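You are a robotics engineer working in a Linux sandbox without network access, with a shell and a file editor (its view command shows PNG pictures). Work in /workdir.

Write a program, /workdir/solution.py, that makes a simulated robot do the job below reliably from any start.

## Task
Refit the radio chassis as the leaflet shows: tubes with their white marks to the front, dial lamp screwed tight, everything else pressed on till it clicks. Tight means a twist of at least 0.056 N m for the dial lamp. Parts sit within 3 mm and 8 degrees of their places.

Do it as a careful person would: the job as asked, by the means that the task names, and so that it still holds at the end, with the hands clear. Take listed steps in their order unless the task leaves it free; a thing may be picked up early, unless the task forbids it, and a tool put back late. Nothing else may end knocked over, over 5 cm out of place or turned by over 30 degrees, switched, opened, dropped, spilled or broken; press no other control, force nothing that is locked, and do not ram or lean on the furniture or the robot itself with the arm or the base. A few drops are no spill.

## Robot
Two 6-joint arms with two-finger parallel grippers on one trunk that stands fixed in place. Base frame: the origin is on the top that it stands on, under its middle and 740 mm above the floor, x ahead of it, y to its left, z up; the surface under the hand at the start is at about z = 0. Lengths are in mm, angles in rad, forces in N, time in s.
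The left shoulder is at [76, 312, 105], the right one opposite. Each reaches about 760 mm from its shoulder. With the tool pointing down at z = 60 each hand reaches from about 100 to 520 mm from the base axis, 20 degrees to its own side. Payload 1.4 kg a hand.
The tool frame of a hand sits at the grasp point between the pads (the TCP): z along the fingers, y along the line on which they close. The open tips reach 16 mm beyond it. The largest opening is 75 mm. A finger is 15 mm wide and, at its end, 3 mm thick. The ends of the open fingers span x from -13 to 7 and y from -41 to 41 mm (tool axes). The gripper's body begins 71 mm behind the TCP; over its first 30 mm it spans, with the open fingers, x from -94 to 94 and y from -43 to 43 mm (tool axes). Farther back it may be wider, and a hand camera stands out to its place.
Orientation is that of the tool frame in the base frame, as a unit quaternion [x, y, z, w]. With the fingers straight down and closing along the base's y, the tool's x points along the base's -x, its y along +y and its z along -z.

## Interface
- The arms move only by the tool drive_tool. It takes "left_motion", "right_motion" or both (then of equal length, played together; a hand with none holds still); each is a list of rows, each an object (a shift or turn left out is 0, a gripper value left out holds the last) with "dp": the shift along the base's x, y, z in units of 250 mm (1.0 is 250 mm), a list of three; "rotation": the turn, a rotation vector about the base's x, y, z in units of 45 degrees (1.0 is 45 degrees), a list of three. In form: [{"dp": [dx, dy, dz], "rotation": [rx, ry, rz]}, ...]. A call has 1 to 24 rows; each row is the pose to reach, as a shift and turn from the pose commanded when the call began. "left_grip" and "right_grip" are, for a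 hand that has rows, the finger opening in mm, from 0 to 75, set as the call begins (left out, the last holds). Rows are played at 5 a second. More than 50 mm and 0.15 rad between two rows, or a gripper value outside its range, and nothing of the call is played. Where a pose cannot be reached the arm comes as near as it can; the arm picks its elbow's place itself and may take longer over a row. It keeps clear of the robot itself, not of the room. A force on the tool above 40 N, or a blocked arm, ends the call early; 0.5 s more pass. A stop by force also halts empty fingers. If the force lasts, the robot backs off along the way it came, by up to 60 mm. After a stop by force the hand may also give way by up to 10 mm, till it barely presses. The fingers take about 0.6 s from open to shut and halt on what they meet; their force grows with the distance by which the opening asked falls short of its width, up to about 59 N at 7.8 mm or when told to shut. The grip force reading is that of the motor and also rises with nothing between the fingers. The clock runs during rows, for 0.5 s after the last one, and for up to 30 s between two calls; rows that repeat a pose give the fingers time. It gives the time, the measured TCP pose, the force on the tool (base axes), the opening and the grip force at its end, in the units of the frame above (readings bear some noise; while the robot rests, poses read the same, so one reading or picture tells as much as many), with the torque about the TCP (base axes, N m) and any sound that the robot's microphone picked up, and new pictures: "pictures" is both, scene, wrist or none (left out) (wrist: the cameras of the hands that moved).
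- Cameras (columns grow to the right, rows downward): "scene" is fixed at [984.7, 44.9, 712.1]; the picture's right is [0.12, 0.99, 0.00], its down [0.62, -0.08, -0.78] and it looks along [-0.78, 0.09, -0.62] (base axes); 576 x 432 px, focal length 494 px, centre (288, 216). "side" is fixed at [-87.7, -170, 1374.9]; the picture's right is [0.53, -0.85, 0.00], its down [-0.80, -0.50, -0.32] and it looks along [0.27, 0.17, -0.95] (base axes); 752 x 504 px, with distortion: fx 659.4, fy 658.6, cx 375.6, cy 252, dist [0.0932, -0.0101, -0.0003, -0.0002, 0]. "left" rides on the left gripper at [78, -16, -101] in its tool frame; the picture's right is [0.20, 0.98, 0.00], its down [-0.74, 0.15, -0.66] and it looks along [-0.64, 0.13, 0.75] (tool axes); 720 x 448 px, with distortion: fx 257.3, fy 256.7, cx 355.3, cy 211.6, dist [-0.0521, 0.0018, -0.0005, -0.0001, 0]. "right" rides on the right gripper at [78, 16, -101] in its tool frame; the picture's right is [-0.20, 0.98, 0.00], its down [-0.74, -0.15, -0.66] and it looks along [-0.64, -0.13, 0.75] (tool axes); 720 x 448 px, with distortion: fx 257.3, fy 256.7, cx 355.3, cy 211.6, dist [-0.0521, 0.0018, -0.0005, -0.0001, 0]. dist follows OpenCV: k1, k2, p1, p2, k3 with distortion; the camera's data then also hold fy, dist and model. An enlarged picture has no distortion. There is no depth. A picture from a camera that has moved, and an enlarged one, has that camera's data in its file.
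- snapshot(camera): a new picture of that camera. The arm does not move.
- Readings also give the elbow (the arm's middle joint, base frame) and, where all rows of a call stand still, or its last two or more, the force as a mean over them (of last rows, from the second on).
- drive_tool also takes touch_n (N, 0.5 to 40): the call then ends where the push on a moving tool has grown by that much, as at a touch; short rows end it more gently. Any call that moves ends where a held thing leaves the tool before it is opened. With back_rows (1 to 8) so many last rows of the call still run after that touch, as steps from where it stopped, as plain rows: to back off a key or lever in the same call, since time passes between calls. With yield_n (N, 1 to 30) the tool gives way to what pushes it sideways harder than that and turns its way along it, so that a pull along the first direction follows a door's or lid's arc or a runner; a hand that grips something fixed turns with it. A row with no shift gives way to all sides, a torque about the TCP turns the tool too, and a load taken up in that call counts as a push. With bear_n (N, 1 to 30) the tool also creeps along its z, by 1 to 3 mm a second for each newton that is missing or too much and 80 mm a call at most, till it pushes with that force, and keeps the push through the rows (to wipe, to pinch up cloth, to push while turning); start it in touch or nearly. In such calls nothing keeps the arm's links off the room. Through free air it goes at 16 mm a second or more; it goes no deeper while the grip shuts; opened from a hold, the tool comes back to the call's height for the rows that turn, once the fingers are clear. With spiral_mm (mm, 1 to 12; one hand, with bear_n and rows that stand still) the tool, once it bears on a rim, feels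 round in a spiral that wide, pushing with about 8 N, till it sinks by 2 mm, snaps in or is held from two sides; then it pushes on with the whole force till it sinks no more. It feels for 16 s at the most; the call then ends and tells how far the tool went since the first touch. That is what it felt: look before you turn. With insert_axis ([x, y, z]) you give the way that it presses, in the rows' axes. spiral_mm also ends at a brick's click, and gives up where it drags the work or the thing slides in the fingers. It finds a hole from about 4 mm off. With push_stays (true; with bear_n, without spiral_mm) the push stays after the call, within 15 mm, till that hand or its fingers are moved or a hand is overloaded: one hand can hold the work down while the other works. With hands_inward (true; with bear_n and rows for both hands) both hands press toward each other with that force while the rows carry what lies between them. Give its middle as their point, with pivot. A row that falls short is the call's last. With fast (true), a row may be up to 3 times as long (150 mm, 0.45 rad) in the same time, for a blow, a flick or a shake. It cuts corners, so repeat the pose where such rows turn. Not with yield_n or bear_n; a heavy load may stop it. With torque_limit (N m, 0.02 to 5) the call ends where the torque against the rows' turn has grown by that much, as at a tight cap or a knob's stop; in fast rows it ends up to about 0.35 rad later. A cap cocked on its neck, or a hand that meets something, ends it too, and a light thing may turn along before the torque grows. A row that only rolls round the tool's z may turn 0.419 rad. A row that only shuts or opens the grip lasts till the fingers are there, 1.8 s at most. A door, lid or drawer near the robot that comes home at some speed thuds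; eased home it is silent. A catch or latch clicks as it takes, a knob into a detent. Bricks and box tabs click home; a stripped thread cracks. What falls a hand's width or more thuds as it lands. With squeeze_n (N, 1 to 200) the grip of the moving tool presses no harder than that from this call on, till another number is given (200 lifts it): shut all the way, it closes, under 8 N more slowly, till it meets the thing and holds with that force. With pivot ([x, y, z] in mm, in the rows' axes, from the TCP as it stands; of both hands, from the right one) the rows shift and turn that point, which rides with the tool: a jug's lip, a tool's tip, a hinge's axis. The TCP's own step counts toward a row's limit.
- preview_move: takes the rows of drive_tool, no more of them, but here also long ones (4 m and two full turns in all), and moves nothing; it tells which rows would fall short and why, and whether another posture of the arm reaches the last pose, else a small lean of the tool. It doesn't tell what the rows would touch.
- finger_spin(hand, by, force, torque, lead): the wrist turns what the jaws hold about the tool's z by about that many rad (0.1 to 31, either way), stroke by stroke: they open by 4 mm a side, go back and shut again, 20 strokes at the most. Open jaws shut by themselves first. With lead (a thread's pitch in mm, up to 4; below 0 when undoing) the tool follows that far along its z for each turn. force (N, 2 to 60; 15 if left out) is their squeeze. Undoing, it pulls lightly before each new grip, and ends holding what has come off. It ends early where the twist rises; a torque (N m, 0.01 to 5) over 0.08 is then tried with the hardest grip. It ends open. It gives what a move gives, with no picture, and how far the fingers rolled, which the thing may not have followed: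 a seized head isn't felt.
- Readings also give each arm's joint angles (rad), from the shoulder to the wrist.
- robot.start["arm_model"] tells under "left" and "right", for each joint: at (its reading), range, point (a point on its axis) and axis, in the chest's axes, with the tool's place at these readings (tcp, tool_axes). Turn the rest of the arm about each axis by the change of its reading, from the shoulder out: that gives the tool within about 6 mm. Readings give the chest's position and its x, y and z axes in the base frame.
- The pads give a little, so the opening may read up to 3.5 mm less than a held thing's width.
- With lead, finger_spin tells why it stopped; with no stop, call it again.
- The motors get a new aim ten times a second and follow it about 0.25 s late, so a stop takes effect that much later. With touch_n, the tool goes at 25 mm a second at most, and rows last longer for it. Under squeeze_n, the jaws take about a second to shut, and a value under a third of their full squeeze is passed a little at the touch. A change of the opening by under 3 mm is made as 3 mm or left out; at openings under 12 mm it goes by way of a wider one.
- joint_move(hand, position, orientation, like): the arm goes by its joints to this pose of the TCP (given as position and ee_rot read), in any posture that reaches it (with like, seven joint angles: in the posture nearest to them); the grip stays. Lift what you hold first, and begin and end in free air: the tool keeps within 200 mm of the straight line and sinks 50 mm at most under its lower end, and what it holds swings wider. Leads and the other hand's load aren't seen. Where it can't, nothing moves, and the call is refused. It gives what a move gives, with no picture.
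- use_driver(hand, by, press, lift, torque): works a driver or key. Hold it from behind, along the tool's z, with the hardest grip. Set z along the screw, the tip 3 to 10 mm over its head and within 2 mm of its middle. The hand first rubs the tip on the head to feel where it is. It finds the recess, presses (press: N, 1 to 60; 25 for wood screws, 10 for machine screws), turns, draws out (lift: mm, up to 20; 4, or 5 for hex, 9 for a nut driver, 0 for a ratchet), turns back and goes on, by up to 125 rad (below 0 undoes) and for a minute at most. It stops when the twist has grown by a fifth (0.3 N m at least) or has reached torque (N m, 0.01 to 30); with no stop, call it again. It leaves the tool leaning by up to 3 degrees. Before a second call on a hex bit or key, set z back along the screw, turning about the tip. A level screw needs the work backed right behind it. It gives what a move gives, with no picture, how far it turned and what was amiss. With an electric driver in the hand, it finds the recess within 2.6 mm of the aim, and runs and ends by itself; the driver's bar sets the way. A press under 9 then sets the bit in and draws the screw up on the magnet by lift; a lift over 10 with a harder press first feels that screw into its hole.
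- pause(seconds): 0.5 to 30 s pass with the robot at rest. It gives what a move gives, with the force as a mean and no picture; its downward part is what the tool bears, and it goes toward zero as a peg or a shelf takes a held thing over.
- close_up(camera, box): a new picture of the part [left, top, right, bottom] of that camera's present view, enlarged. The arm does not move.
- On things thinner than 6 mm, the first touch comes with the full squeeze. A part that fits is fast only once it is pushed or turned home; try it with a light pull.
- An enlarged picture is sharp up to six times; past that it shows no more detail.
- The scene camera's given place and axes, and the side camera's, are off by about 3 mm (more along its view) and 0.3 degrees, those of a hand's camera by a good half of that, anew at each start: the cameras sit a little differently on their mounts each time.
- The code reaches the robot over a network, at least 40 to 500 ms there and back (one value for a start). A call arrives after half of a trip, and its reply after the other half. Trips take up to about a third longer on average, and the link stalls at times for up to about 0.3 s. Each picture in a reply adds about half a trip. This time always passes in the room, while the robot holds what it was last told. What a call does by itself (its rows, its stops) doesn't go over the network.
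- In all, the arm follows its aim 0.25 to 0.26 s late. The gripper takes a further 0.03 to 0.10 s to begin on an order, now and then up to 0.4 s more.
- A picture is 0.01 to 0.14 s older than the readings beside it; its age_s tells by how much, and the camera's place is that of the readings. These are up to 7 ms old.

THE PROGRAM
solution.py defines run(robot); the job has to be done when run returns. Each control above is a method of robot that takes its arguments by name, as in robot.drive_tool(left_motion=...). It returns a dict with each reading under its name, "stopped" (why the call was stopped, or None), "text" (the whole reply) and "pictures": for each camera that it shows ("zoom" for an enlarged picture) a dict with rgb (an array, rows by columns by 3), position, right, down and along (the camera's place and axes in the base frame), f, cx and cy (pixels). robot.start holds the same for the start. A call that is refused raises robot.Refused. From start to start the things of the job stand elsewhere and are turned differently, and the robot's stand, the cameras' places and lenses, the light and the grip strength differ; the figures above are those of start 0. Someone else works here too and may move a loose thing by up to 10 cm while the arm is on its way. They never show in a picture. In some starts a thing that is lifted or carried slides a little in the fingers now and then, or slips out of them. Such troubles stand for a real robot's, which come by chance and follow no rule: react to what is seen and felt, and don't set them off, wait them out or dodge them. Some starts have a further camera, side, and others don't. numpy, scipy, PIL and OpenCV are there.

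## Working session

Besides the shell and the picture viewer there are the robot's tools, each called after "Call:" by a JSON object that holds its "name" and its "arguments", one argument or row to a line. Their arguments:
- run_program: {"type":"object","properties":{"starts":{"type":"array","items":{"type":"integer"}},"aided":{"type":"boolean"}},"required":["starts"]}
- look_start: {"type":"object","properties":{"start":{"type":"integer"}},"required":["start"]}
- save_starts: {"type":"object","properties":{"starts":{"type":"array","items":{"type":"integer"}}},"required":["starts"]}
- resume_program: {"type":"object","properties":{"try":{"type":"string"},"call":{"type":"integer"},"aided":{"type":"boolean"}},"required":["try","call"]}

Start 0 reads:
clock: 0.0
left_position: [253.5, 483.7, 115.6]
left_ee_rot: [-0.004, 1.0, -0.002, -0.003]
left_ft_force: [0.1, -1.0, 0.2]
left_ft_torque: [0.0, -0.01, -0.01]
left_grip_width: 74.9
left_gripper_force: 0.1
left_joint angles: [-0.66, 0.113, 0.0, 1.744, 1.29, 1.571, -0.651]
left_elbow: [100.0, 331.1, 367.0]
right_position: [398.2, -294.6, 125.1]
right_ee_rot: [0.003, 1.0, 0.005, -0.005]
right_ft_force: [-0.4, -0.6, 0.1]
right_ft_torque: [0.02, 0.02, -0.03]
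right_grip_width: 74.9
right_gripper_force: 0.1
right_joint angles: [0.009, 0.442, 0.0, 1.285, 1.424, 1.56, 0.014]
right_elbow: [192.9, -299.0, 343.9]
chest position: [0.1, -0.1, 105.0]
chest axes: [[1.0, 0.0, 0.0], [0.0, 1.0, 0.0], [0.0, 0.0, 1.0]]
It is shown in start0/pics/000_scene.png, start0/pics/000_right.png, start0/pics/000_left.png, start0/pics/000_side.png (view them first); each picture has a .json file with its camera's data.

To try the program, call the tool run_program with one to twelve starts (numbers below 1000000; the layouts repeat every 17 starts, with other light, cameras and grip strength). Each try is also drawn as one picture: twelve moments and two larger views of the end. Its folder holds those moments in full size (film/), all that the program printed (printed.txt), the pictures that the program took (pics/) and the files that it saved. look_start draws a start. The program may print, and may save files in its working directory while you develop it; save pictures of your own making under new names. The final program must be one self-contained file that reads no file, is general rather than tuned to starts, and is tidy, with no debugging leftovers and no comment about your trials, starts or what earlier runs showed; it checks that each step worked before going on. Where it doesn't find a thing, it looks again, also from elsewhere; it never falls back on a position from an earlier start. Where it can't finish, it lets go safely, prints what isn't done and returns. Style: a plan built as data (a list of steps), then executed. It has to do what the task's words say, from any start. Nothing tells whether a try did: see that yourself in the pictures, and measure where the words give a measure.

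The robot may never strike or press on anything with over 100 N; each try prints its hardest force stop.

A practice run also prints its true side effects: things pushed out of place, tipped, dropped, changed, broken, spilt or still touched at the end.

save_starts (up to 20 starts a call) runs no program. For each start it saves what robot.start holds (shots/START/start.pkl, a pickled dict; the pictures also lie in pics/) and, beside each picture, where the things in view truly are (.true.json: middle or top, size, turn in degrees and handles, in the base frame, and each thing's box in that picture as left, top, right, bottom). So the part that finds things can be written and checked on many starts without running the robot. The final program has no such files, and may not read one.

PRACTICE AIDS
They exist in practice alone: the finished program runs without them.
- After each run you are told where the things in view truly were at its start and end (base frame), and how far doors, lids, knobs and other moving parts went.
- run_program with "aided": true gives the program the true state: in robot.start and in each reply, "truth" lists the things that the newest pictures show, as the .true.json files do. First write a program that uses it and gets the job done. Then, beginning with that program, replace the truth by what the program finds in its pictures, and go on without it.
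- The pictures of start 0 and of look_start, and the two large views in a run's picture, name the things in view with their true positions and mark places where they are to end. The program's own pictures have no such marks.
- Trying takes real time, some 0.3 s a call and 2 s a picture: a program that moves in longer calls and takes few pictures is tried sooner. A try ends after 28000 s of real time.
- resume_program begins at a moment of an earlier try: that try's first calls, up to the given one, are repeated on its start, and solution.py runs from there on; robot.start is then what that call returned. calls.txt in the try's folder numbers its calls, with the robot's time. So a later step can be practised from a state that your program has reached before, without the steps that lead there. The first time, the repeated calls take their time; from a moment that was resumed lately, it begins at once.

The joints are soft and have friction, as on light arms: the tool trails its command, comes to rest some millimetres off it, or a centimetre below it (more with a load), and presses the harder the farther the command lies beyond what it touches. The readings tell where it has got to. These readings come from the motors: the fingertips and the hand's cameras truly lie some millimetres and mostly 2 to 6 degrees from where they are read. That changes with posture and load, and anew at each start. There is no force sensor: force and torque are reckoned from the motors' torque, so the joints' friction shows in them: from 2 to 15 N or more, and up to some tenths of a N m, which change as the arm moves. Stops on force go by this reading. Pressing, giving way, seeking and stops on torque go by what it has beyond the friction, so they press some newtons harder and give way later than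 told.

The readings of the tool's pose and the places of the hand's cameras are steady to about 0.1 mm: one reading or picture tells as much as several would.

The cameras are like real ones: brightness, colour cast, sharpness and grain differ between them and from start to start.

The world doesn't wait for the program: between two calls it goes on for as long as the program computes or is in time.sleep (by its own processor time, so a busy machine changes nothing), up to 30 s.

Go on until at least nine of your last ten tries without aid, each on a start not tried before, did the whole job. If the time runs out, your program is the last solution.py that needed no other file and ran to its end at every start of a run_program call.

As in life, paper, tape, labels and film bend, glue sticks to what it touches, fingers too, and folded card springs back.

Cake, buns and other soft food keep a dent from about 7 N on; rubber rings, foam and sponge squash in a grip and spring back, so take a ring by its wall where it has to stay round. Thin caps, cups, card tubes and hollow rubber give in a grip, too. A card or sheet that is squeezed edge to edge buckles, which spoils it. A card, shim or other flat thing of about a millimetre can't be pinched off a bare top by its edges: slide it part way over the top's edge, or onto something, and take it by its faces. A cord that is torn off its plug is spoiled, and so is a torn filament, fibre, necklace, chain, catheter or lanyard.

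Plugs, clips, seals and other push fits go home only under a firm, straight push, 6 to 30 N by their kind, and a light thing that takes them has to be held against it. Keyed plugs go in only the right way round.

```bash
cd /workdir; ls -laR . | head -60; nproc; free -g; python3 -c "import numpy, scipy, cv2, PIL; print(numpy.__version__, scipy.__version__, cv2.__version__, PIL.__version__)"; pip list 2>/dev/null | head -80
```

```text
.:
total 16
drwxr-xr-x  4 agent agent 4096 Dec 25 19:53 .
drwxr-xr-x 22 root  root  4096 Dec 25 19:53 ..
drwxr-xr-x  2 agent agent 4096 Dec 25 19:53 pics
drwxr-xr-x  3 agent agent 4096 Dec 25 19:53 start0

./pics:
total 8
drwxr-xr-x 2 agent agent 4096 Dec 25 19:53 .
drwxr-xr-x 4 agent agent 4096 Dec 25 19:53 ..

./start0:
total 12
drwxr-xr-x 3 agent agent 4096 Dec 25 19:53 .
drwxr-xr-x 4 agent agent 4096 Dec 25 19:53 ..
drwxr-xr-x 2 agent agent 4096 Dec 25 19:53 pics

./start0/pics:
total 1880
drwxr-xr-x 2 agent agent   4096 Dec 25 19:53 .
drwxr-xr-x 3 agent agent   4096 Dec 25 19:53 ..
-rw-r--r-- 1 agent agent    276 Jan  1  1970 000_left.json
-rw-r--r-- 1 agent agent 453308 Jan  1  1970 000_left.png
-rw-r--r-- 1 agent agent    275 Jan  1  1970 000_right.json
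-rw-r--r-- 1 agent agent 429236 Jan  1  1970 000_right.png
-rw-r--r-- 1 agent agent    191 Jan  1  1970 000_scene.json
-rw-r--r-- 1 agent agent 432551 Jan  1  1970 000_scene.png
-rw-r--r-- 1 agent agent    277 Jan  1  1970 000_side.json
-rw-r--r-- 1 agent agent 579788 Jan  1  1970 000_side.png
2
               total        used        free      shared  buff/cache   available
Mem:               3           0           3           0           0           3
Swap:              0           0           0
2.3.5 1.16.1 4.12.0 12.3.0
```

View /workdir/start0/pics/000_scene.png

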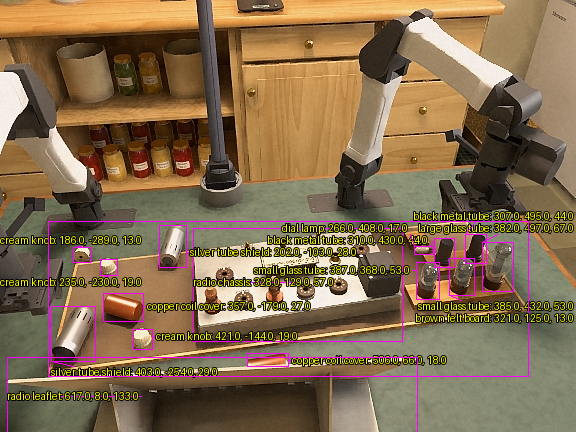

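View /workdir/start0/pics/000_right.png

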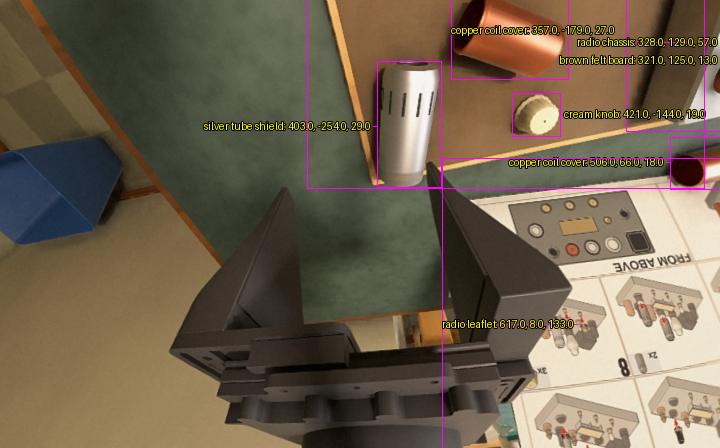

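View /workdir/start0/pics/000_left.png

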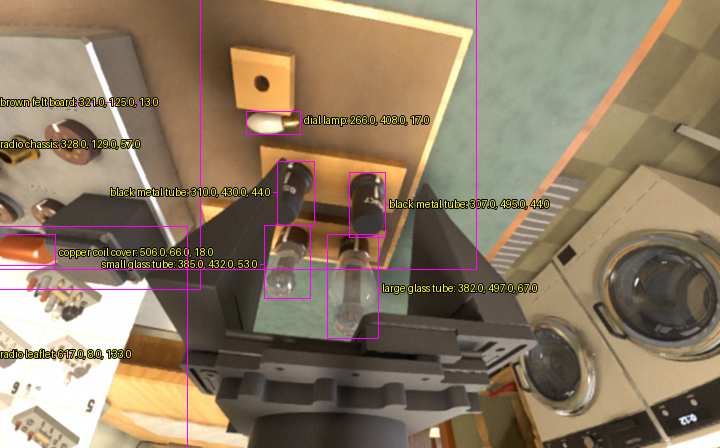

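View /workdir/start0/pics/000_side.png

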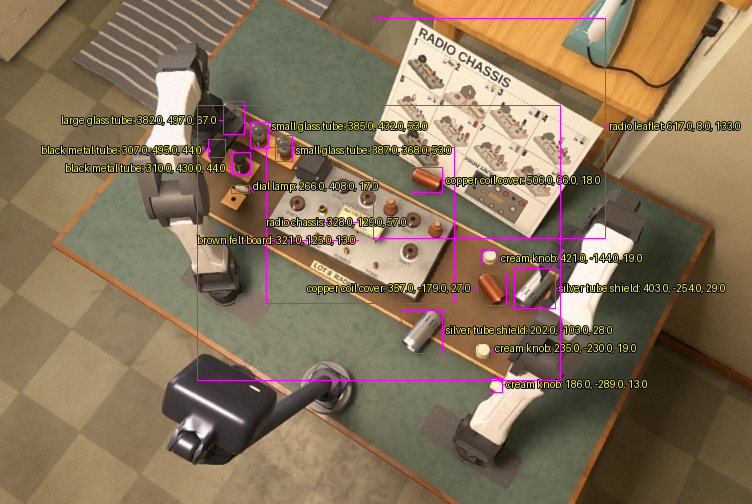

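Call:
{"name": "save_starts", "arguments": {
  "starts": [0,1,2,3,4,5,6,7,8,9,10,11,12,13,14,15,16]
}}

```text
shots/0: start.pkl, pics/000_scene.true.json, pics/000_right.true.json, pics/000_left.true.json, pics/000_side.true.json
shots/1: start.pkl, pics/000_scene.true.json, pics/000_right.true.json, pics/000_left.true.json, pics/000_side.true.json
shots/2: start.pkl, pics/000_scene.true.json, pics/000_right.true.json, pics/000_left.true.json, pics/000_side.true.json
shots/3: start.pkl, pics/000_scene.true.json, pics/000_right.true.json, pics/000_left.true.json, pics/000_side.true.json
shots/4: start.pkl, pics/000_scene.true.json, pics/000_right.true.json, pics/000_left.true.json, pics/000_side.true.json
shots/5: start.pkl, pics/000_scene.true.json, pics/000_right.true.json, pics/000_left.true.json, pics/000_side.true.json
shots/6: start.pkl, pics/000_scene.true.json, pics/000_right.true.json, pics/000_left.true.json, pics/000_side.true.json
shots/7: start.pkl, pics/000_scene.true.json, pics/000_right.true.json, pics/000_left.true.json, pics/000_side.true.json
shots/8: start.pkl, pics/000_scene.true.json, pics/000_right.true.json, pics/000_left.true.json, pics/000_side.true.json
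shots/9: start.pkl, pics/000_scene.true.json, pics/000_right.true.json, pics/000_left.true.json, pics/000_side.true.json
shots/10: start.pkl, pics/000_scene.true.json, pics/000_right.true.json, pics/000_left.true.json, pics/000_side.true.json
shots/11: start.pkl, pics/000_scene.true.json, pics/000_right.true.json, pics/000_left.true.json, pics/000_side.true.json
shots/12: start.pkl, pics/000_scene.true.json, pics/000_right.true.json, pics/000_left.true.json, pics/000_side.true.json
shots/13: start.pkl, pics/000_scene.true.json, pics/000_right.true.json, pics/000_left.true.json, pics/000_side.true.json
shots/14: start.pkl, pics/000_scene.true.json, pics/000_right.true.json, pics/000_left.true.json, pics/000_side.true.json
start 15: the simulator could not run this start; take another
shots/16: start.pkl, pics/000_scene.true.json, pics/000_right.true.json, pics/000_left.true.json, pics/000_side.true.json
```

```bash
cd /workdir; cat start0/pics/*.json; echo; ls -R shots | head -60; which gcc g++ cc; python3 --version; python3 -c "import torch" ; python3 -c "import sklearn"; python3 -c "import matplotlib"; python3 -c "import numba"; python3 -c "import mujoco"
```

```text
{"position": [176.7, 467.6, 216.9], "right": [-0.2107, 0.9775, -0.0036], "down": [0.7393, 0.1618, 0.6537], "along": [0.6395, 0.1351, -0.7568], "f": 257.3, "cx": 355.3, "cy": 211.6, "fy": 256.7, "dist": [-0.0521, 0.0018, -0.0005, -0.0001, 0], "model": "radial", "age_s": 0.053}{"position": [320.7, -279.3, 226.3], "right": [0.21, 0.9777, 0.0079], "down": [0.7428, -0.1648, 0.6489], "along": [0.6357, -0.1304, -0.7609], "f": 257.3, "cx": 355.3, "cy": 211.6, "fy": 256.7, "dist": [-0.0521, 0.0018, -0.0005, -0.0001, 0], "model": "radial", "age_s": 0.035}{"position": [984.7, 44.9, 712.1], "right": [0.1207, 0.9927,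 0.0], "down": [0.6174, -0.0751, -0.783], "along": [-0.7773, 0.0945, -0.622], "f": 494.5, "cx": 288.0, "cy": 216.0, "age_s": 0.098}{"position": [-87.7, -170.0, 1374.9], "right": [0.5314, -0.8471, 0.0], "down": [-0.8021, -0.5032, -0.3216], "along": [0.2724, 0.1709, -0.9469], "f": 659.4, "cx": 375.6, "cy": 252.0, "fy": 658.6, "dist": [0.0932, -0.0101, -0.0003, -0.0002, 0], "model": "radial", "age_s": 0.087}
shots:
0
1
10
11
12
13
14
16
2
3
4
5
6
7
8
9

shots/0:
pics
start.pkl

shots/0/pics:
000_left.json
000_left.png
000_left.true.json
000_right.json
000_right.png
000_right.true.json
000_scene.json
000_scene.png
000_scene.true.json
000_side.json
000_side.png
000_side.true.json

shots/1:
pics
start.pkl

shots/1/pics:
000_left.json
000_left.png
000_left.true.json
000_right.json
000_right.png
000_right.true.json
000_scene.json
000_scene.png
000_scene.true.json
000_side.json
000_side.png
000_side.true.json

shots/10:
pics
start.pkl

shots/10/pics:
000_left.json
Python 3.13.15which: no gcc in (/usr/local/sbin:/usr/local/bin:/usr/sbin:/usr/bin:/sbin:/bin)
which: no g++ in (/usr/local/sbin:/usr/local/bin:/usr/sbin:/usr/bin:/sbin:/bin)
which: no cc in (/usr/local/sbin:/usr/local/bin:/usr/sbin:/usr/bin:/sbin:/bin)
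Traceback (most recent call last):
  File "<string>", line 1, in <module>
    import torch
ModuleNotFoundError: No module named 'torch'
Traceback (most recent call last):
  File "<string>", line 1, in <module>
    import sklearn
ModuleNotFoundError: No module named 'sklearn'
Traceback (most recent call last):
  File "<string>", line 1, in <module>
    import matplotlib
ModuleNotFoundError: No module named 'matplotlib'
Traceback (most recent call last):
  File "<string>", line 1, in <module>
    import numba
ModuleNotFoundError: No module named 'numba'
```

```bash
cd /workdir; cat shots/0/pics/000_side.true.json; echo; python3 -c "
import pickle
d=pickle.load(open('shots/0/start.pkl','rb'))
for k,v in d.items():
    if k=='pictures':
        for c,p in v.items(): print(c,{a:(b.shape if hasattr(b,'shape') and a=='rgb' else b) for a,b in p.items()})
    else: print(k,':',v)
"
```

```text
{"time_s": 0.0, "things": [{"name": "radio chassis", "centre": [328.0, 129.0, 57.0], "size": [360.0, 190.0, 96.0], "yaw": -86.0, "tilt": 0, "foot_top_z": [9.0, 105.0], "box": [266, 147, 454, 303]}, {"name": "large glass tube", "centre": [382.0, 497.0, 67.0], "size": [44.0, 44.0, 110.0], "yaw": -88.0, "tilt": 0, "foot_top_z": [12.0, 122.0], "box": [223, 101, 244, 134]}, {"name": "small glass tube", "centre": [385.0, 432.0, 53.0], "size": [32.0, 32.0, 83.0], "yaw": -68.0, "tilt": 0, "foot_top_z": [12.0, 95.0], "box": [250, 122, 268, 148]}, {"name": "small glass tube", "centre": [387.0, 368.0, 53.0], "size": [32.0, 32.0, 83.0], "yaw": -103.0, "tilt": 0, "foot_top_z": [12.0, 95.0], "box": [275, 135, 292, 161]}, {"name": "black metal tube", "centre": [307.0, 495.0, 44.0], "size": [32.0, 32.0, 64.0], "yaw": -113.0, "tilt": 0, "foot_top_z": [12.0, 76.0], "box": [208, 139, 225, 157]}, {"name": "black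 metal tube", "centre": [310.0, 430.0, 44.0], "size": [32.0, 32.0, 64.0], "yaw": -78.0, "tilt": 0, "foot_top_z": [12.0, 76.0], "box": [232, 152, 250, 174]}, {"name": "silver tube shield", "centre": [202.0, -103.0, 28.0], "size": [40.0, 40.0, 89.0], "yaw": 85.0, "tilt": 89, "foot_top_z": [3.0, 54.0], "box": [401, 310, 442, 353]}, {"name": "silver tube shield", "centre": [403.0, -254.0, 29.0], "size": [40.0, 40.0, 89.0], "yaw": 79.0, "tilt": 90, "foot_top_z": [6.0, 52.0], "box": [514, 268, 555, 308]}, {"name": "copper coil cover", "centre": [506.0, 66.0, 18.0], "size": [37.0, 37.0, 62.0], "yaw": 6.0, "tilt": 90, "foot_top_z": [-8.0, 44.0], "box": [411, 167, 442, 192]}, {"name": "copper coil cover", "centre": [357.0, -179.0, 27.0], "size": [37.0, 37.0, 62.0], "yaw": -25.0, "tilt": 90, "foot_top_z": [5.0, 50.0], "box": [477, 273, 506, 305]}, {"name": "cream knob", "centre": [421.0, -144.0, 19.0], "size": [30.0, 30.0, 20.0], "yaw": -178.0, "tilt": 0, "foot_top_z": [9.0, 30.0], "box": [482, 250, 497, 265]}, {"name": "cream knob", "centre": [186.0, -289.0, 13.0], "size": [30.0, 30.0, 20.0], "yaw": 97.0, "tilt": 94, "foot_top_z": [-7.0, 34.0], "box": [489, 378, 502, 392]}, {"name": "cream knob", "centre": [235.0, -230.0, 19.0], "size": [30.0, 30.0, 20.0], "yaw": 77.0, "tilt": 0, "foot_top_z": [9.0, 30.0], "box": [475, 343, 491, 359]}, {"name": "dial lamp", "centre": [266.0, 408.0, 17.0], "size": [17.0, 17.0, 41.0], "yaw": 30.0, "tilt": 85, "foot_top_z": [5.0, 29.0], "box": [231, 185, 249, 193]}, {"name": "brown felt board", "centre": [321.0, 125.0, 13.0], "size": [840.0, 260.0, 25.0], "yaw": -88.0, "tilt": 0, "foot_top_z": [0.0, 25.0], "box": [197, 105, 560, 380]}, {"name": "radio leaflet", "centre": [617.0, 8.0, 133.0], "size": [420.0, 193.0, 265.0], "yaw": -93.0, "tilt": 0, "foot_top_z":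 [0.0, 265.0], "box": [373, 18, 605, 238]}]}
stopped : None
text : clock: 0.0
left_position: [253.5, 483.7, 115.6]
left_ee_rot: [-0.004, 1.0, -0.002, -0.003]
left_ft_force: [0.1, -1.0, 0.2]
left_ft_torque: [0.0, -0.01, -0.01]
left_grip_width: 74.9
left_gripper_force: 0.1
left_joint angles: [-0.66, 0.113, 0.0, 1.744, 1.29, 1.571, -0.651]
left_elbow: [100.0, 331.1, 367.0]
right_position: [398.2, -294.6, 125.1]
right_ee_rot: [0.003, 1.0, 0.005, -0.005]
right_ft_force: [-0.4, -0.6, 0.1]
right_ft_torque: [0.02, 0.02, -0.03]
right_grip_width: 74.9
right_gripper_force: 0.1
right_joint angles: [0.009, 0.442, 0.0, 1.285, 1.424, 1.56, 0.014]
right_elbow: [192.9, -299.0, 343.9]
chest position: [0.1, -0.1, 105.0]
chest axes: [[1.0, 0.0, 0.0], [0.0, 1.0, 0.0], [0.0, 0.0, 1.0]]
clock : 0.0
left_position : [253.5, 483.7, 115.6]
left_ee_rot : [-0.004, 1.0, -0.002, -0.003]
left_ft_force : [0.1, -1.0, 0.2]
left_ft_torque : [0.0, -0.01, -0.01]
left_grip_width : 74.9
left_gripper_force : 0.1
left_joint angles : [-0.66, 0.113, 0.0, 1.744, 1.29, 1.571, -0.651]
left_elbow : [100.0, 331.1, 367.0]
right_position : [398.2, -294.6, 125.1]
right_ee_rot : [0.003, 1.0, 0.005, -0.005]
right_ft_force : [-0.4, -0.6, 0.1]
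right_ft_torque : [0.02, 0.02, -0.03]
right_grip_width : 74.9
right_gripper_force : 0.1
right_joint angles : [0.009, 0.442, 0.0, 1.285, 1.424, 1.56, 0.014]
right_elbow : [192.9, -299.0, 343.9]
chest position : [0.1, -0.1, 105.0]
chest axes : [[1.0, 0.0, 0.0], [0.0, 1.0, 0.0], [0.0, 0.0, 1.0]]
scene {'position': array([984.7,  44.9, 712.1]), 'right': array([0.1207, 0.9927, 0.    ]), 'down': array([ 0.6174, -0.0751, -0.783 ]), 'along': array([-0.7773,  0.0945, -0.622 ]), 'f': 494.5, 'cx': 288.0, 'cy': 216.0, 'age_s': 0.098, 'rgb': (432, 576, 3)}
right {'position': array([ 320.7, -279.3,  226.3]), 'right': array([0.21  , 0.9777, 0.0079]), 'down': array([ 0.7428, -0.1648,  0.6489]), 'along': array([ 0.6357, -0.1304, -0.7609]), 'f': 257.3, 'cx': 355.3, 'cy': 211.6, 'fy': 256.7, 'dist': array([-0.0521,  0.0018, -0.0005, -0.0001,  0.    ]), 'model': 'radial', 'age_s': 0.035, 'rgb': (448, 720, 3)}
left {'position': array([176.7, 467.6, 216.9]), 'right': array([-0.2107,  0.9775, -0.0036]), 'down': array([0.7393, 0.1618, 0.6537]), 'along': array([ 0.6395,  0.1351, -0.7568]), 'f': 257.3, 'cx': 355.3, 'cy': 211.6, 'fy': 256.7, 'dist': array([-0.0521,  0.0018, -0.0005, -0.0001,  0.    ]), 'model': 'radial', 'age_s': 0.053, 'rgb': (448, 720, 3)}
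side {'position': array([ -87.7, -170. , 1374.9]), 'right': array([ 0.5314, -0.8471,  0.    ]), 'down': array([-0.8021, -0.5032, -0.3216]), 'along': array([ 0.2724,  0.1709, -0.9469]), 'f': 659.4, 'cx': 375.6, 'cy': 252.0, 'fy': 658.6, 'dist': array([ 0.0932, -0.0101, -0.0003, -0.0002,  0.    ]), 'model': 'radial', 'age_s': 0.087, 'rgb': (504, 752, 3)}
arm_model : {'left': {'at': [-0.65991, 0.11414, 0.0, 1.74341, 1.29015, 1.57045, -0.65083], 'range': [[-2.58309, 3.01942], [-1.53589, 2.05949], [0.0, 0.0], [0.03491, 3.05433], [-1.53589, 1.53589], [0.03491, 3.10669], [-2.05949, 2.05949]], 'point': [[60.0, 300.0, -40.9], [75.8, 312.2, 0.0], [75.8, 312.2, 0.0], [99.6, 330.7, 262.3], [298.6, 485.1, 250.6], [329.5, 509.1, 176.3], [298.1, 484.7, 141.3]], 'axis': [[0.0, 0.0, -1.0], [-0.613, 0.7901, 0.0], [0.0, 0.0, 0.0], [-0.613, 0.7901, 0.0], [-0.613, 0.7901, 0.0], [0.79, 0.613, -0.0063], [0.0047, 0.0041, 1.0]], 'slides': [False, False, False, False, False, False, False], 'tcp': [253.5, 483.8, 10.5], 'tool_axes': [[-0.9999, -0.0091, 0.0048], [-0.0091, 1.0, -0.004], [-0.0047, -0.0041, -1.0]]}, 'right': {'at': [0.00873, 0.44227, 0.0, 1.28509, 1.42401, 1.5605, 0.01449], 'range': [[-2.58309, 3.01942], [-1.53589, 2.05949], [0.0, 0.0], [0.03491, 3.05433], [-1.53589, 1.53589], [0.03491, 3.10669], [-2.05949, 2.05949]], 'point': [[60.0, -300.0, -40.9], [80.0, -299.8, 0.0], [80.0, -299.8, 0.0], [193.0, -298.8, 238.6], [444.3, -296.6, 259.7], [483.1, -296.3, 185.3], [443.3, -296.3, 150.4]], 'axis': [[0.0, 0.0, 1.0], [-0.0088, 1.0, 0.0], [0.0, 0.0, 0.0], [-0.0088, 1.0, 0.0], [-0.0088, 1.0, 0.0], [-0.9999, -0.0088, 0.0098], [-0.0099, 0.0101, -0.9999]], 'slides': [False, False, False, False, False, False, False], 'tcp': [398.0, -294.7, 19.9], 'tool_axes': [[-0.9999, 0.0057, 0.01], [0.0058, 0.9999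, 0.0101], [-0.0099, 0.0101, -0.9999]]}}
```

```bash
cd /workdir; mkdir -p v; cat > mont.py <<'E'
import sys, cv2, numpy as np
def mont(files, cols, out, scale=1.0):
    ims=[cv2.imread(f) if isinstance(f,str) else f for f in files]
    ims=[cv2.resize(i,None,fx=scale,fy=scale,interpolation=cv2.INTER_CUBIC if scale>1 else cv2.INTER_AREA) for i in ims]
    h=max(i.shape[0] for i in ims); w=max(i.shape[1] for i in ims)
    rows=(len(ims)+cols-1)//cols
    M=np.zeros((rows*h,cols*w,3),np.uint8)
    for k,i in enumerate(ims):
        M[(k//cols)*h:(k//cols)*h+i.shape[0],(k%cols)*w:(k%cols)*w+i.shape[1]]=i
    cv2.imwrite(out,M)
if __name__=='__main__':
    mont(sys.argv[4:],int(sys.argv[1]),sys.argv[3],float(sys.argv[2]))
E
python3 mont.py 3 1 v/m1.png shots/{0,1,2,3,4,5,6,7,8}/pics/000_scene.png; python3 mont.py 3 1 v/m2.png shots/{9,10,11,12,13,14,16}/pics/000_scene.png
python3 - <<'E'
import json,pickle
for s in [0,1,2,3,4,5,6,7,8,9,10,11,12,13,14,16]:
    d=pickle.load(open(f'shots/{s}/start.pkl','rb'))
    T={}
    for c in ['side','scene']:
        try: th=json.load(open(f'shots/{s}/pics/000_{c}.true.json'))['things']
        except: continue
        for t in th: T[(t['name'],tuple(t['centre']))]=t
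    print('==',s,list(d['pictures']),d['left_position'],d['right_position'],d['chest position'],d['pictures']['scene']['position'],d['pictures'].get('side',{}).get('position'))
    if s<4:
        for t in T.values(): print('  ',t['name'],t['centre'],t['size'],t['yaw'],t['tilt'])
    else: print('  ',len(T),[ (t['name'][:14],t['centre'],t['yaw']) for t in T.values() if t['name'][:5] in('radio','brown')])
E
```

```text
== 0 ['scene', 'right', 'left', 'side'] [253.5, 483.7, 115.6] [398.2, -294.6, 125.1] [0.1, -0.1, 105.0] [984.7  44.9 712.1] [ -87.7 -170.  1374.9]
   radio chassis [328.0, 129.0, 57.0] [360.0, 190.0, 96.0] -86.0 0
   large glass tube [382.0, 497.0, 67.0] [44.0, 44.0, 110.0] -88.0 0
   small glass tube [385.0, 432.0, 53.0] [32.0, 32.0, 83.0] -68.0 0
   small glass tube [387.0, 368.0, 53.0] [32.0, 32.0, 83.0] -103.0 0
   black metal tube [307.0, 495.0, 44.0] [32.0, 32.0, 64.0] -113.0 0
   black metal tube [310.0, 430.0, 44.0] [32.0, 32.0, 64.0] -78.0 0
   silver tube shield [202.0, -103.0, 28.0] [40.0, 40.0, 89.0] 85.0 89
   silver tube shield [403.0, -254.0, 29.0] [40.0, 40.0, 89.0] 79.0 90
   copper coil cover [506.0, 66.0, 18.0] [37.0, 37.0, 62.0] 6.0 90
   copper coil cover [357.0, -179.0, 27.0] [37.0, 37.0, 62.0] -25.0 90
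   cream knob [421.0, -144.0, 19.0] [30.0, 30.0, 20.0] -178.0 0
   cream knob [186.0, -289.0, 13.0] [30.0, 30.0, 20.0] 97.0 94
   cream knob [235.0, -230.0, 19.0] [30.0, 30.0, 20.0] 77.0 0
   dial lamp [266.0, 408.0, 17.0] [17.0, 17.0, 41.0] 30.0 85
   brown felt board [321.0, 125.0, 13.0] [840.0, 260.0, 25.0] -88.0 0
   radio leaflet [617.0, 8.0, 133.0] [420.0, 193.0, 265.0] -93.0 0
== 1 ['scene', 'right', 'left', 'side'] [257.4, 478.1, 123.7] [397.7, -295.3, 124.9] [0.1, 0.1, 105.1] [856.4 258.9 892.9] [  71.7  104.3 1063.7]
   radio chassis [359.0, 127.0, 57.0] [360.0, 190.0, 96.0] -89.0 0
   large glass tube [418.0, 498.0, 67.0] [44.0, 44.0, 110.0] -89.0 0
   small glass tube [419.0, 433.0, 53.0] [32.0, 32.0, 83.0] -69.0 0
   small glass tube [420.0, 368.0, 53.0] [32.0, 32.0, 83.0] -104.0 0
   black metal tube [343.0, 497.0, 44.0] [32.0, 32.0, 64.0] -114.0 0
   black metal tube [344.0, 432.0, 44.0] [32.0, 32.0, 64.0] -79.0 0
   silver tube shield [474.0, -249.0, 28.0] [40.0, 40.0, 89.0] 48.0 91
   silver tube shield [349.0, -280.0, 29.0] [40.0, 40.0, 89.0] 52.0 90
   copper coil cover [229.0, 16.0, 27.0] [37.0, 37.0, 62.0] -76.0 89
   copper coil cover [339.0, -117.0, 27.0] [37.0, 37.0, 62.0] 103.0 90
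   cream knob [432.0, -181.0, 19.0] [30.0, 30.0, 20.0] 109.0 0
   cream knob [263.0, -214.0, 19.0] [30.0, 30.0, 20.0] 42.0 0
   cream knob [122.0, -188.0, 10.0] [30.0, 30.0, 20.0] 159.0 0
   dial lamp [269.0, 406.0, 33.0] [17.0, 17.0, 41.0] -89.0 0
   brown felt board [347.0, 127.0, 13.0] [840.0, 260.0, 25.0] -89.0 0
   radio leaflet [608.0, 92.0, 133.0] [420.0, 193.0, 265.0] -88.0 0
== 2 ['scene', 'right', 'left', 'side'] [305.5, 294.3, 118.5] [397.8, -295.6, 125.2] [0.1, -0.1, 105.0] [-165.4  742.  1224.8] [ 601.1  282.2 1416.7]
   radio chassis [367.0, 138.0, 57.0] [360.0, 190.0, 96.0] -91.0 0
   large glass tube [439.0, 506.0, 67.0] [44.0, 44.0, 110.0] -91.0 0
   small glass tube [437.0, 441.0, 53.0] [32.0, 32.0, 83.0] -71.0 0
   small glass tube [436.0, 376.0, 53.0] [32.0, 32.0, 83.0] -106.0 0
   black metal tube [364.0, 508.0, 44.0] [32.0, 32.0, 64.0] -116.0 0
   black metal tube [362.0, 443.0, 44.0] [32.0, 32.0, 64.0] -81.0 0
   silver tube shield [375.0, -220.0, 29.0] [40.0, 40.0, 89.0] 108.0 90
   silver tube shield [450.0, -273.0, 28.0] [40.0, 40.0, 89.0] 150.0 90
   copper coil cover [425.0, -94.0, 27.0] [37.0, 37.0, 62.0] 126.0 90
   copper coil cover [225.0, -81.0, 27.0] [37.0, 37.0, 62.0] 69.0 89
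   cream knob [273.0, -274.0, 19.0] [30.0, 30.0, 20.0] 101.0 0
   cream knob [170.0, -181.0, 10.0] [30.0, 30.0, 20.0] 56.0 0
   cream knob [237.0, -208.0, 19.0] [30.0, 30.0, 20.0] 177.0 0
   dial lamp [287.0, 420.0, 33.0] [17.0, 17.0, 41.0] -91.0 0
   brown felt board [355.0, 138.0, 13.0] [840.0, 260.0, 25.0] -91.0 0
   radio leaflet [618.0, 159.0, 133.0] [420.0, 193.0, 265.0] -93.0 0
== 3 ['scene', 'right', 'left', 'side'] [251.8, 482.7, 145.1] [398.0, -294.7, 125.1] [-0.0, 0.1, 104.8] [1147.   713.3  946.9] [-205.4 -807.8  861.1]
   radio chassis [352.0, 130.0, 57.0] [360.0, 190.0, 96.0] -90.0 0
   large glass tube [415.0, 500.0, 67.0] [44.0, 44.0, 110.0] -90.0 0
   small glass tube [415.0, 435.0, 53.0] [32.0, 32.0, 83.0] -70.0 0
   small glass tube [415.0, 370.0, 53.0] [32.0, 32.0, 83.0] -105.0 0
   black metal tube [340.0, 500.0, 44.0] [32.0, 32.0, 64.0] -115.0 0
   black metal tube [340.0, 435.0, 44.0] [32.0, 32.0, 64.0] -80.0 0
   silver tube shield [346.0, -98.0, 29.0] [40.0, 40.0, 89.0] -1.0 90
   silver tube shield [598.0, -127.0, 20.0] [40.0, 40.0, 89.0] -177.0 90
   copper coil cover [398.0, -268.0, 27.0] [37.0, 37.0, 62.0] -45.0 90
   copper coil cover [296.0, -213.0, 27.0] [37.0, 37.0, 62.0] -39.0 90
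   cream knob [200.0, -98.0, 16.0] [30.0, 30.0, 20.0] -153.0 27
   cream knob [259.0, -278.0, 19.0] [30.0, 30.0, 20.0] 46.0 0
   cream knob [215.0, -200.0, 19.0] [30.0, 30.0, 20.0] -133.0 0
   dial lamp [265.0, 410.0, 33.0] [17.0, 17.0, 41.0] -90.0 0
   brown felt board [340.0, 130.0, 13.0] [840.0, 260.0, 25.0] -90.0 0
== 4 ['scene', 'right', 'left', 'side'] [232.7, 499.3, 114.7] [398.3, -294.2, 125.2] [-0.0, -0.0, 104.9] [884.4 216.6 837.8] [-156.  -514.8 1195.6]
   15 [('radio chassis', [301.0, 131.0, 57.0], -90.0), ('brown felt boa', [290.0, 130.0, 13.0], -90.0)]
== 5 ['scene', 'right', 'left', 'side'] [397.4, 294.7, 117.3] [397.9, -294.6, 124.9] [0.0, 0.1, 105.0] [-106.1  533.7  832.4] [ 218.1  317.1 1425.9]
   16 [('radio chassis', [354.0, 40.0, 57.0], -93.0), ('brown felt boa', [342.0, 41.0, 13.0], -93.0), ('radio leaflet', [621.0, 7.0, 133.0], -92.0)]
== 6 ['scene', 'right', 'left', 'side'] [397.9, 294.3, 123.3] [397.7, -294.3, 124.8] [0.2, 0.0, 104.9] [715.1 576.7 798. ] [  82.  -172.4 1044.7]
   16 [('radio chassis', [364.0, 84.0, 57.0], -89.0), ('brown felt boa', [352.0, 84.0, 13.0], -89.0), ('radio leaflet', [615.0, 103.0, 133.0], -91.0)]
== 7 ['scene', 'right', 'left', 'side'] [397.2, 293.8, 117.3] [397.2, -294.3, 125.3] [-0.0, -0.0, 105.1] [-113.4  681.2 1223. ] [ 404.4   78.6 1113.6]
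   16 [('radio chassis', [355.0, 34.0, 57.0], -91.0), ('brown felt boa', [343.0, 34.0, 13.0], -91.0), ('radio leaflet', [620.0, -21.0, 133.0], -91.0)]
== 8 ['scene', 'right', 'left', 'side'] [397.8, 294.2, 117.7] [398.0, -294.4, 124.5] [0.1, -0.1, 105.0] [ -42.  -641.8  819.8] [ -57.9 -101.  1390.7]
   16 [('radio chassis', [352.0, -70.0, 57.0], -90.0), ('brown felt boa', [340.0, -70.0, 13.0], -90.0), ('radio leaflet', [608.0, -23.0, 133.0], -88.0)]
== 9 ['scene', 'right', 'left', 'side'] [253.3, 481.0, 125.2] [397.8, -295.2, 124.7] [0.0, -0.1, 105.0] [-283.1 -394.   782.5] [  25.6   50.  1089.5]
   15 [('radio chassis', [350.0, 102.0, 57.0], -90.0), ('brown felt boa', [338.0, 102.0, 13.0], -90.0)]
== 10 ['scene', 'right', 'left', 'side'] [263.5, 470.5, 113.6] [397.7, -294.8, 124.5] [0.0, 0.1, 105.0] [898.1 457.9 796.3] [  51.6   10.6 1049.7]
   16 [('radio chassis', [357.0, 150.0, 57.0], -90.0), ('brown felt boa', [345.0, 149.0, 13.0], -90.0), ('radio leaflet', [611.0, 93.0, 133.0], -89.0)]
== 11 ['scene', 'right', 'left', 'side'] [397.3, 293.4, 135.2] [397.6, -294.6, 124.6] [-0.0, -0.0, 104.9] [1229.1  306.7  938.3] [  79.7 -167.6 1034.3]
   16 [('radio chassis', [361.0, 100.0, 57.0], -90.0), ('brown felt boa', [349.0, 100.0, 13.0], -90.0), ('radio leaflet', [613.0, 152.0, 133.0], -87.0)]
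== 12 ['scene', 'right', 'left', 'side'] [200.7, 523.9, 114.8] [398.1, -294.8, 125.1] [-0.1, -0.1, 105.1] [-237.3 -341.3  860.1] [ 522.7  227.1 1066.7]
   16 [('radio chassis', [302.0, 180.0, 57.0], -90.0), ('brown felt boa', [290.0, 180.0, 13.0], -90.0), ('radio leaflet', [572.0, 110.0, 133.0], -90.0)]
== 13 ['scene', 'right', 'left', 'side'] [396.6, 293.8, 120.2] [397.4, -294.8, 125.3] [-0.1, 0.0, 105.1] [-321.4 -739.3 1017.9] [  68.1  120.4 1070.5]
   16 [('radio chassis', [352.0, 30.0, 57.0], -90.0), ('brown felt boa', [340.0, 30.0, 13.0], -90.0), ('radio leaflet', [625.0, 20.0, 133.0], -89.0)]
== 14 ['scene', 'right', 'left', 'side'] [250.8, 483.3, 129.0] [398.3, -295.1, 125.0] [-0.2, 0.0, 105.1] [842.  224.6 931.1] [  20.1   19.2 1054.6]
   16 [('radio chassis', [352.0, 180.0, 57.0], -90.0), ('brown felt boa', [340.0, 180.0, 13.0], -90.0), ('radio leaflet', [611.0, 233.0, 133.0], -90.0)]
== 16 ['scene', 'right', 'left', 'side'] [397.2, 294.2, 117.7] [398.6, -293.9, 125.3] [-0.0, 0.1, 105.0] [-195.   615.  1219.6] [  30.4 -184.3 1063. ]
   16 [('radio chassis', [369.0, 42.0, 57.0], -90.0), ('brown felt boa', [357.0, 42.0, 13.0], -90.0), ('radio leaflet', [612.0, -31.0, 133.0], -88.0)]
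```

View /workdir/v/m1.png

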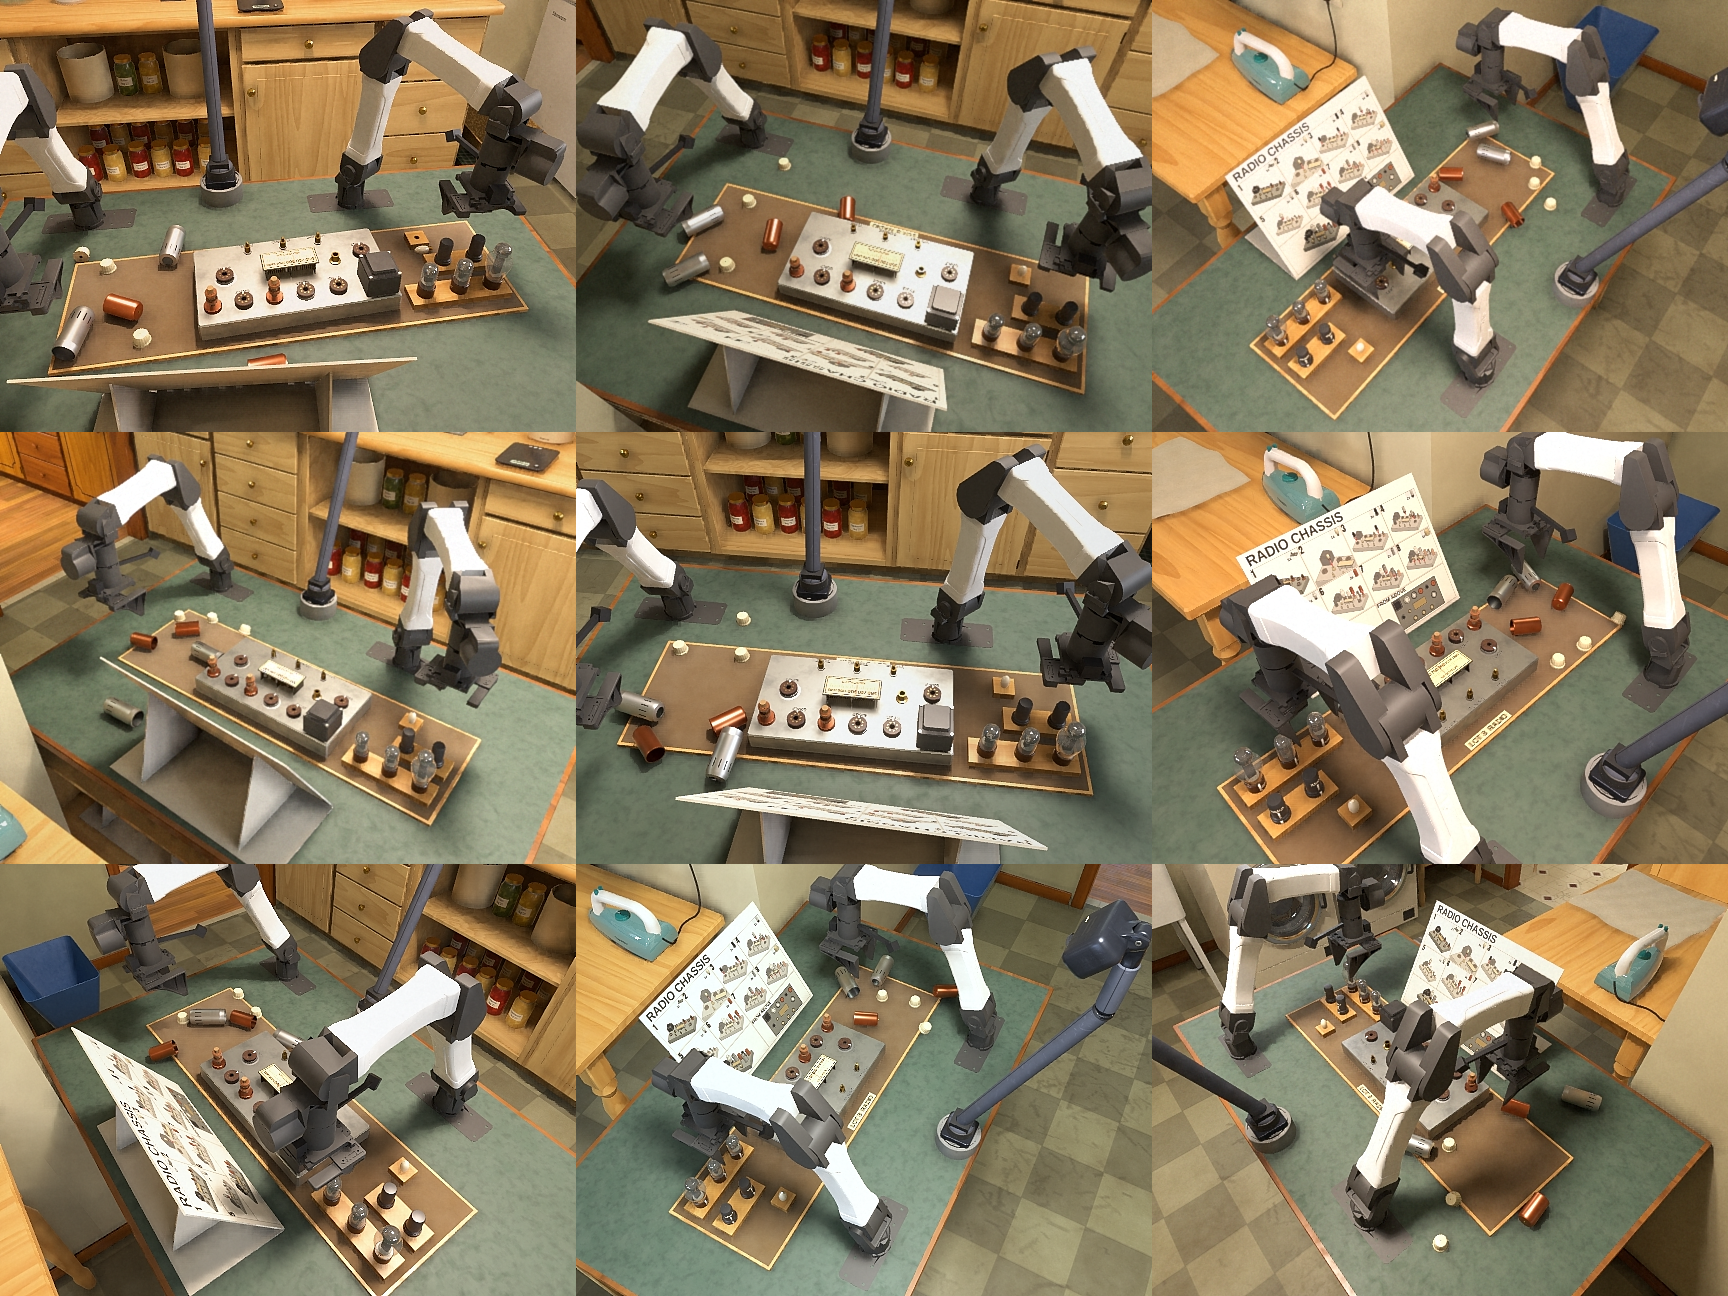

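```bash
cd /workdir; cat > solution.py <<'E'
import numpy as np, pickle
def run(robot):
    print([m for m in dir(robot) if not m.startswith('__')])
    for box in ([372,10,610,240],[400,20,520,130],[490,50,610,160],[372,90,492,200],[470,130,590,240],[266,147,454,303],[196,95,316,215],[400,240,560,400]):
        r=robot.close_up(camera='side',box=box)
        print(r['text'], {k:(v.shape if k=='rgb' else v) for k,v in r['pictures']['zoom'].items()})
    for box in ([190,225,410,345],[395,220,530,320],[40,220,200,370]):
        r=robot.close_up(camera='scene',box=box)
        print(r['text'], {k:(v.shape if k=='rgb' else v) for k,v in r['pictures']['zoom'].items()})
    for box in ([200,30,420,250],[250,140,400,340]):
        r=robot.close_up(camera='left',box=box)
        print(r['text'], {k:(v.shape if k=='rgb' else v) for k,v in r['pictures']['zoom'].items()})
    for box in ([480,170,680,290],[370,0,590,200]):
        r=robot.close_up(camera='right',box=box)
        print(r['text'], {k:(v.shape if k=='rgb' else v) for k,v in r['pictures']['zoom'].items()})
E
```

```text
(no output)
```

Call:
{"name": "run_program", "arguments": {
  "starts": [0],
  "aided": true
}}

```text
start 0: the program ran to its end; ended at 5 s after 15 calls; force stops 0; side effects: none; picture: runs/002_start0/film.png
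truly, at the start (base frame, mm): radio chassis middle [328.0, 129.0, 57.0], turned -86.0 degrees; large glass tube middle [382.0, 497.0, 67.0], turned -88.0 degrees; small glass tube middle [385.0, 432.0, 53.0], turned -68.0 degrees; small glass tube middle [387.0, 368.0, 53.0], turned -103.0 degrees; black metal tube middle [307.0, 495.0, 44.0], turned -113.0 degrees; black metal tube middle [310.0, 430.0, 44.0], turned -78.0 degrees; silver tube shield middle [202.0, -103.0, 28.0], turned 85.0 degrees; silver tube shield middle [403.0, -254.0, 29.0], turned 79.0 degrees; copper coil cover middle [506.0, 66.0, 18.0], turned 6.0 degrees; copper coil cover middle [357.0, -179.0, 27.0], turned -25.0 degrees; cream knob middle [421.0, -144.0, 19.0], turned -178.0 degrees; cream knob middle [186.0, -289.0, 13.0], turned 97.0 degrees; cream knob middle [235.0, -230.0, 19.0], turned 77.0 degrees; dial lamp middle [266.0, 408.0, 17.0], turned 30.0 degrees; brown felt board middle [321.0, 125.0, 13.0], turned -88.0 degrees; radio leaflet middle [617.0, 8.0, 133.0], turned -93.0 degrees
truly, at the end (base frame, mm): radio chassis middle [328.0, 129.0, 57.0], turned -86.0 degrees; large glass tube middle [382.0, 497.0, 67.0], turned -88.0 degrees; small glass tube middle [385.0, 432.0, 53.0], turned -68.0 degrees; small glass tube middle [387.0, 368.0, 53.0], turned -103.0 degrees; black metal tube middle [307.0, 495.0, 44.0], turned -113.0 degrees; black metal tube middle [310.0, 430.0, 44.0], turned -78.0 degrees; silver tube shield middle [202.0, -103.0, 28.0], turned 85.0 degrees; silver tube shield middle [403.0, -254.0, 29.0], turned 79.0 degrees; copper coil cover middle [506.0, 66.0, 18.0], turned 6.0 degrees; copper coil cover middle [357.0, -179.0, 27.0], turned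 -25.0 degrees; cream knob middle [421.0, -144.0, 19.0], turned -178.0 degrees; cream knob middle [186.0, -289.0, 13.0], turned 97.0 degrees; cream knob middle [235.0, -230.0, 19.0], turned 77.0 degrees; dial lamp middle [266.0, 408.0, 17.0], turned 30.0 degrees; brown felt board middle [321.0, 125.0, 13.0], turned -88.0 degrees; radio leaflet middle [617.0, 8.0, 133.0], turned -93.0 degrees
ong': array([ 0.2724,  0.1709, -0.9469]), 'f': 2777.9, 'cx': 876.2, 'cy': 658.1, 'age_s': 0.105, 'rgb': (503, 752, 3)}
3.16 times; it has an f, cx and cy of its own {'position': array([ -87.7, -170. , 1374.9]), 'right': array([ 0.5314, -0.8471,  0.    ]), 'down': array([-0.8021, -0.5032, -0.3216]), 'along': array([ 0.2724,  0.1709, -0.9469]), 'f': 2081.7, 'cx': 48.5, 'cy': 37.8, 'age_s': 0.075, 'rgb': (503, 752, 3)}
2.62 times; it has an f, cx and cy of its own {'position': array([984.7,  44.9, 712.1]), 'right': array([0.1207, 0.9927, 0.    ]), 'down': array([ 0.6174, -0.0751, -0.783 ]), 'along': array([-0.7773,  0.0945, -0.622 ]), 'f': 1294.6, 'cx': 256.6, 'cy': 35.3, 'age_s': 0.102, 'rgb': (432, 576, 3)}
4.27 times; it has an f, cx and cy of its own {'position': array([984.7,  44.9, 712.1]), 'right': array([0.1207, 0.9927, 0.    ]), 'down': array([ 0.6174, -0.0751, -0.783 ]), 'along': array([-0.7773,  0.0945, -0.622 ]), 'f': 2109.8, 'cx': -456.5, 'cy': -14.4, 'age_s': 0.112, 'rgb': (432, 576, 3)}
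2.88 times; it has an f, cx and cy of its own {'position': array([984.7,  44.9, 712.1]), 'right': array([0.1207, 0.9927, 0.    ]), 'down': array([ 0.6174, -0.0751, -0.783 ]), 'along': array([-0.7773,  0.0945, -0.622 ]), 'f': 1424.1, 'cx': 771.8, 'cy': -11.5, 'age_s': 0.078, 'rgb': (432, 576, 3)}
1.95 times; it has an f, cx and cy of its own {'position': array([176.7, 467.6, 216.9]), 'right': array([-0.2108,  0.9775, -0.0036]), 'down': array([0.7394, 0.1619, 0.6536]), 'along': array([ 0.6395,  0.1351, -0.7569]), 'f': 503.0, 'cx': 454.1, 'cy': 373.0, 'age_s': 0.05, 'rgb': (450, 720, 3)}
2.20 times; it has an f, cx and cy of its own {'position': array([176.7, 467.6, 216.9]), 'right': array([-0.2108,  0.9775, -0.0036]), 'down': array([0.7394, 0.1619, 0.6536]), 'along': array([ 0.6395,  0.1351, -0.7569]), 'f': 566.6, 'cx': 428.5, 'cy': 159.8, 'age_s': 0.027, 'rgb': (450, 720, 3)}
3.06 times; it has an f, cx and cy of its own {'position': array([ 320.7, -279.1,  226.3]), 'right': array([0.2094, 0.9778, 0.0083]), 'down': array([ 0.7427, -0.1645,  0.6491]), 'along': array([ 0.636 , -0.1298, -0.7607]), 'f': 787.7, 'cx': -386.8, 'cy': 160.6, 'age_s': 0.055, 'rgb': (450, 720, 3)}
2.04 times; it has an f, cx and cy of its own {'position': array([ 320.7, -279.1,  226.3]), 'right': array([0.2094, 0.9778, 0.0083]), 'down': array([ 0.7427, -0.1645,  0.6491]), 'along': array([ 0.636 , -0.1298, -0.7607]), 'f': 524.6, 'cx': 82.6, 'cy': 473.5, 'age_s': 0.038, 'rgb': (450, 720, 3)}
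```

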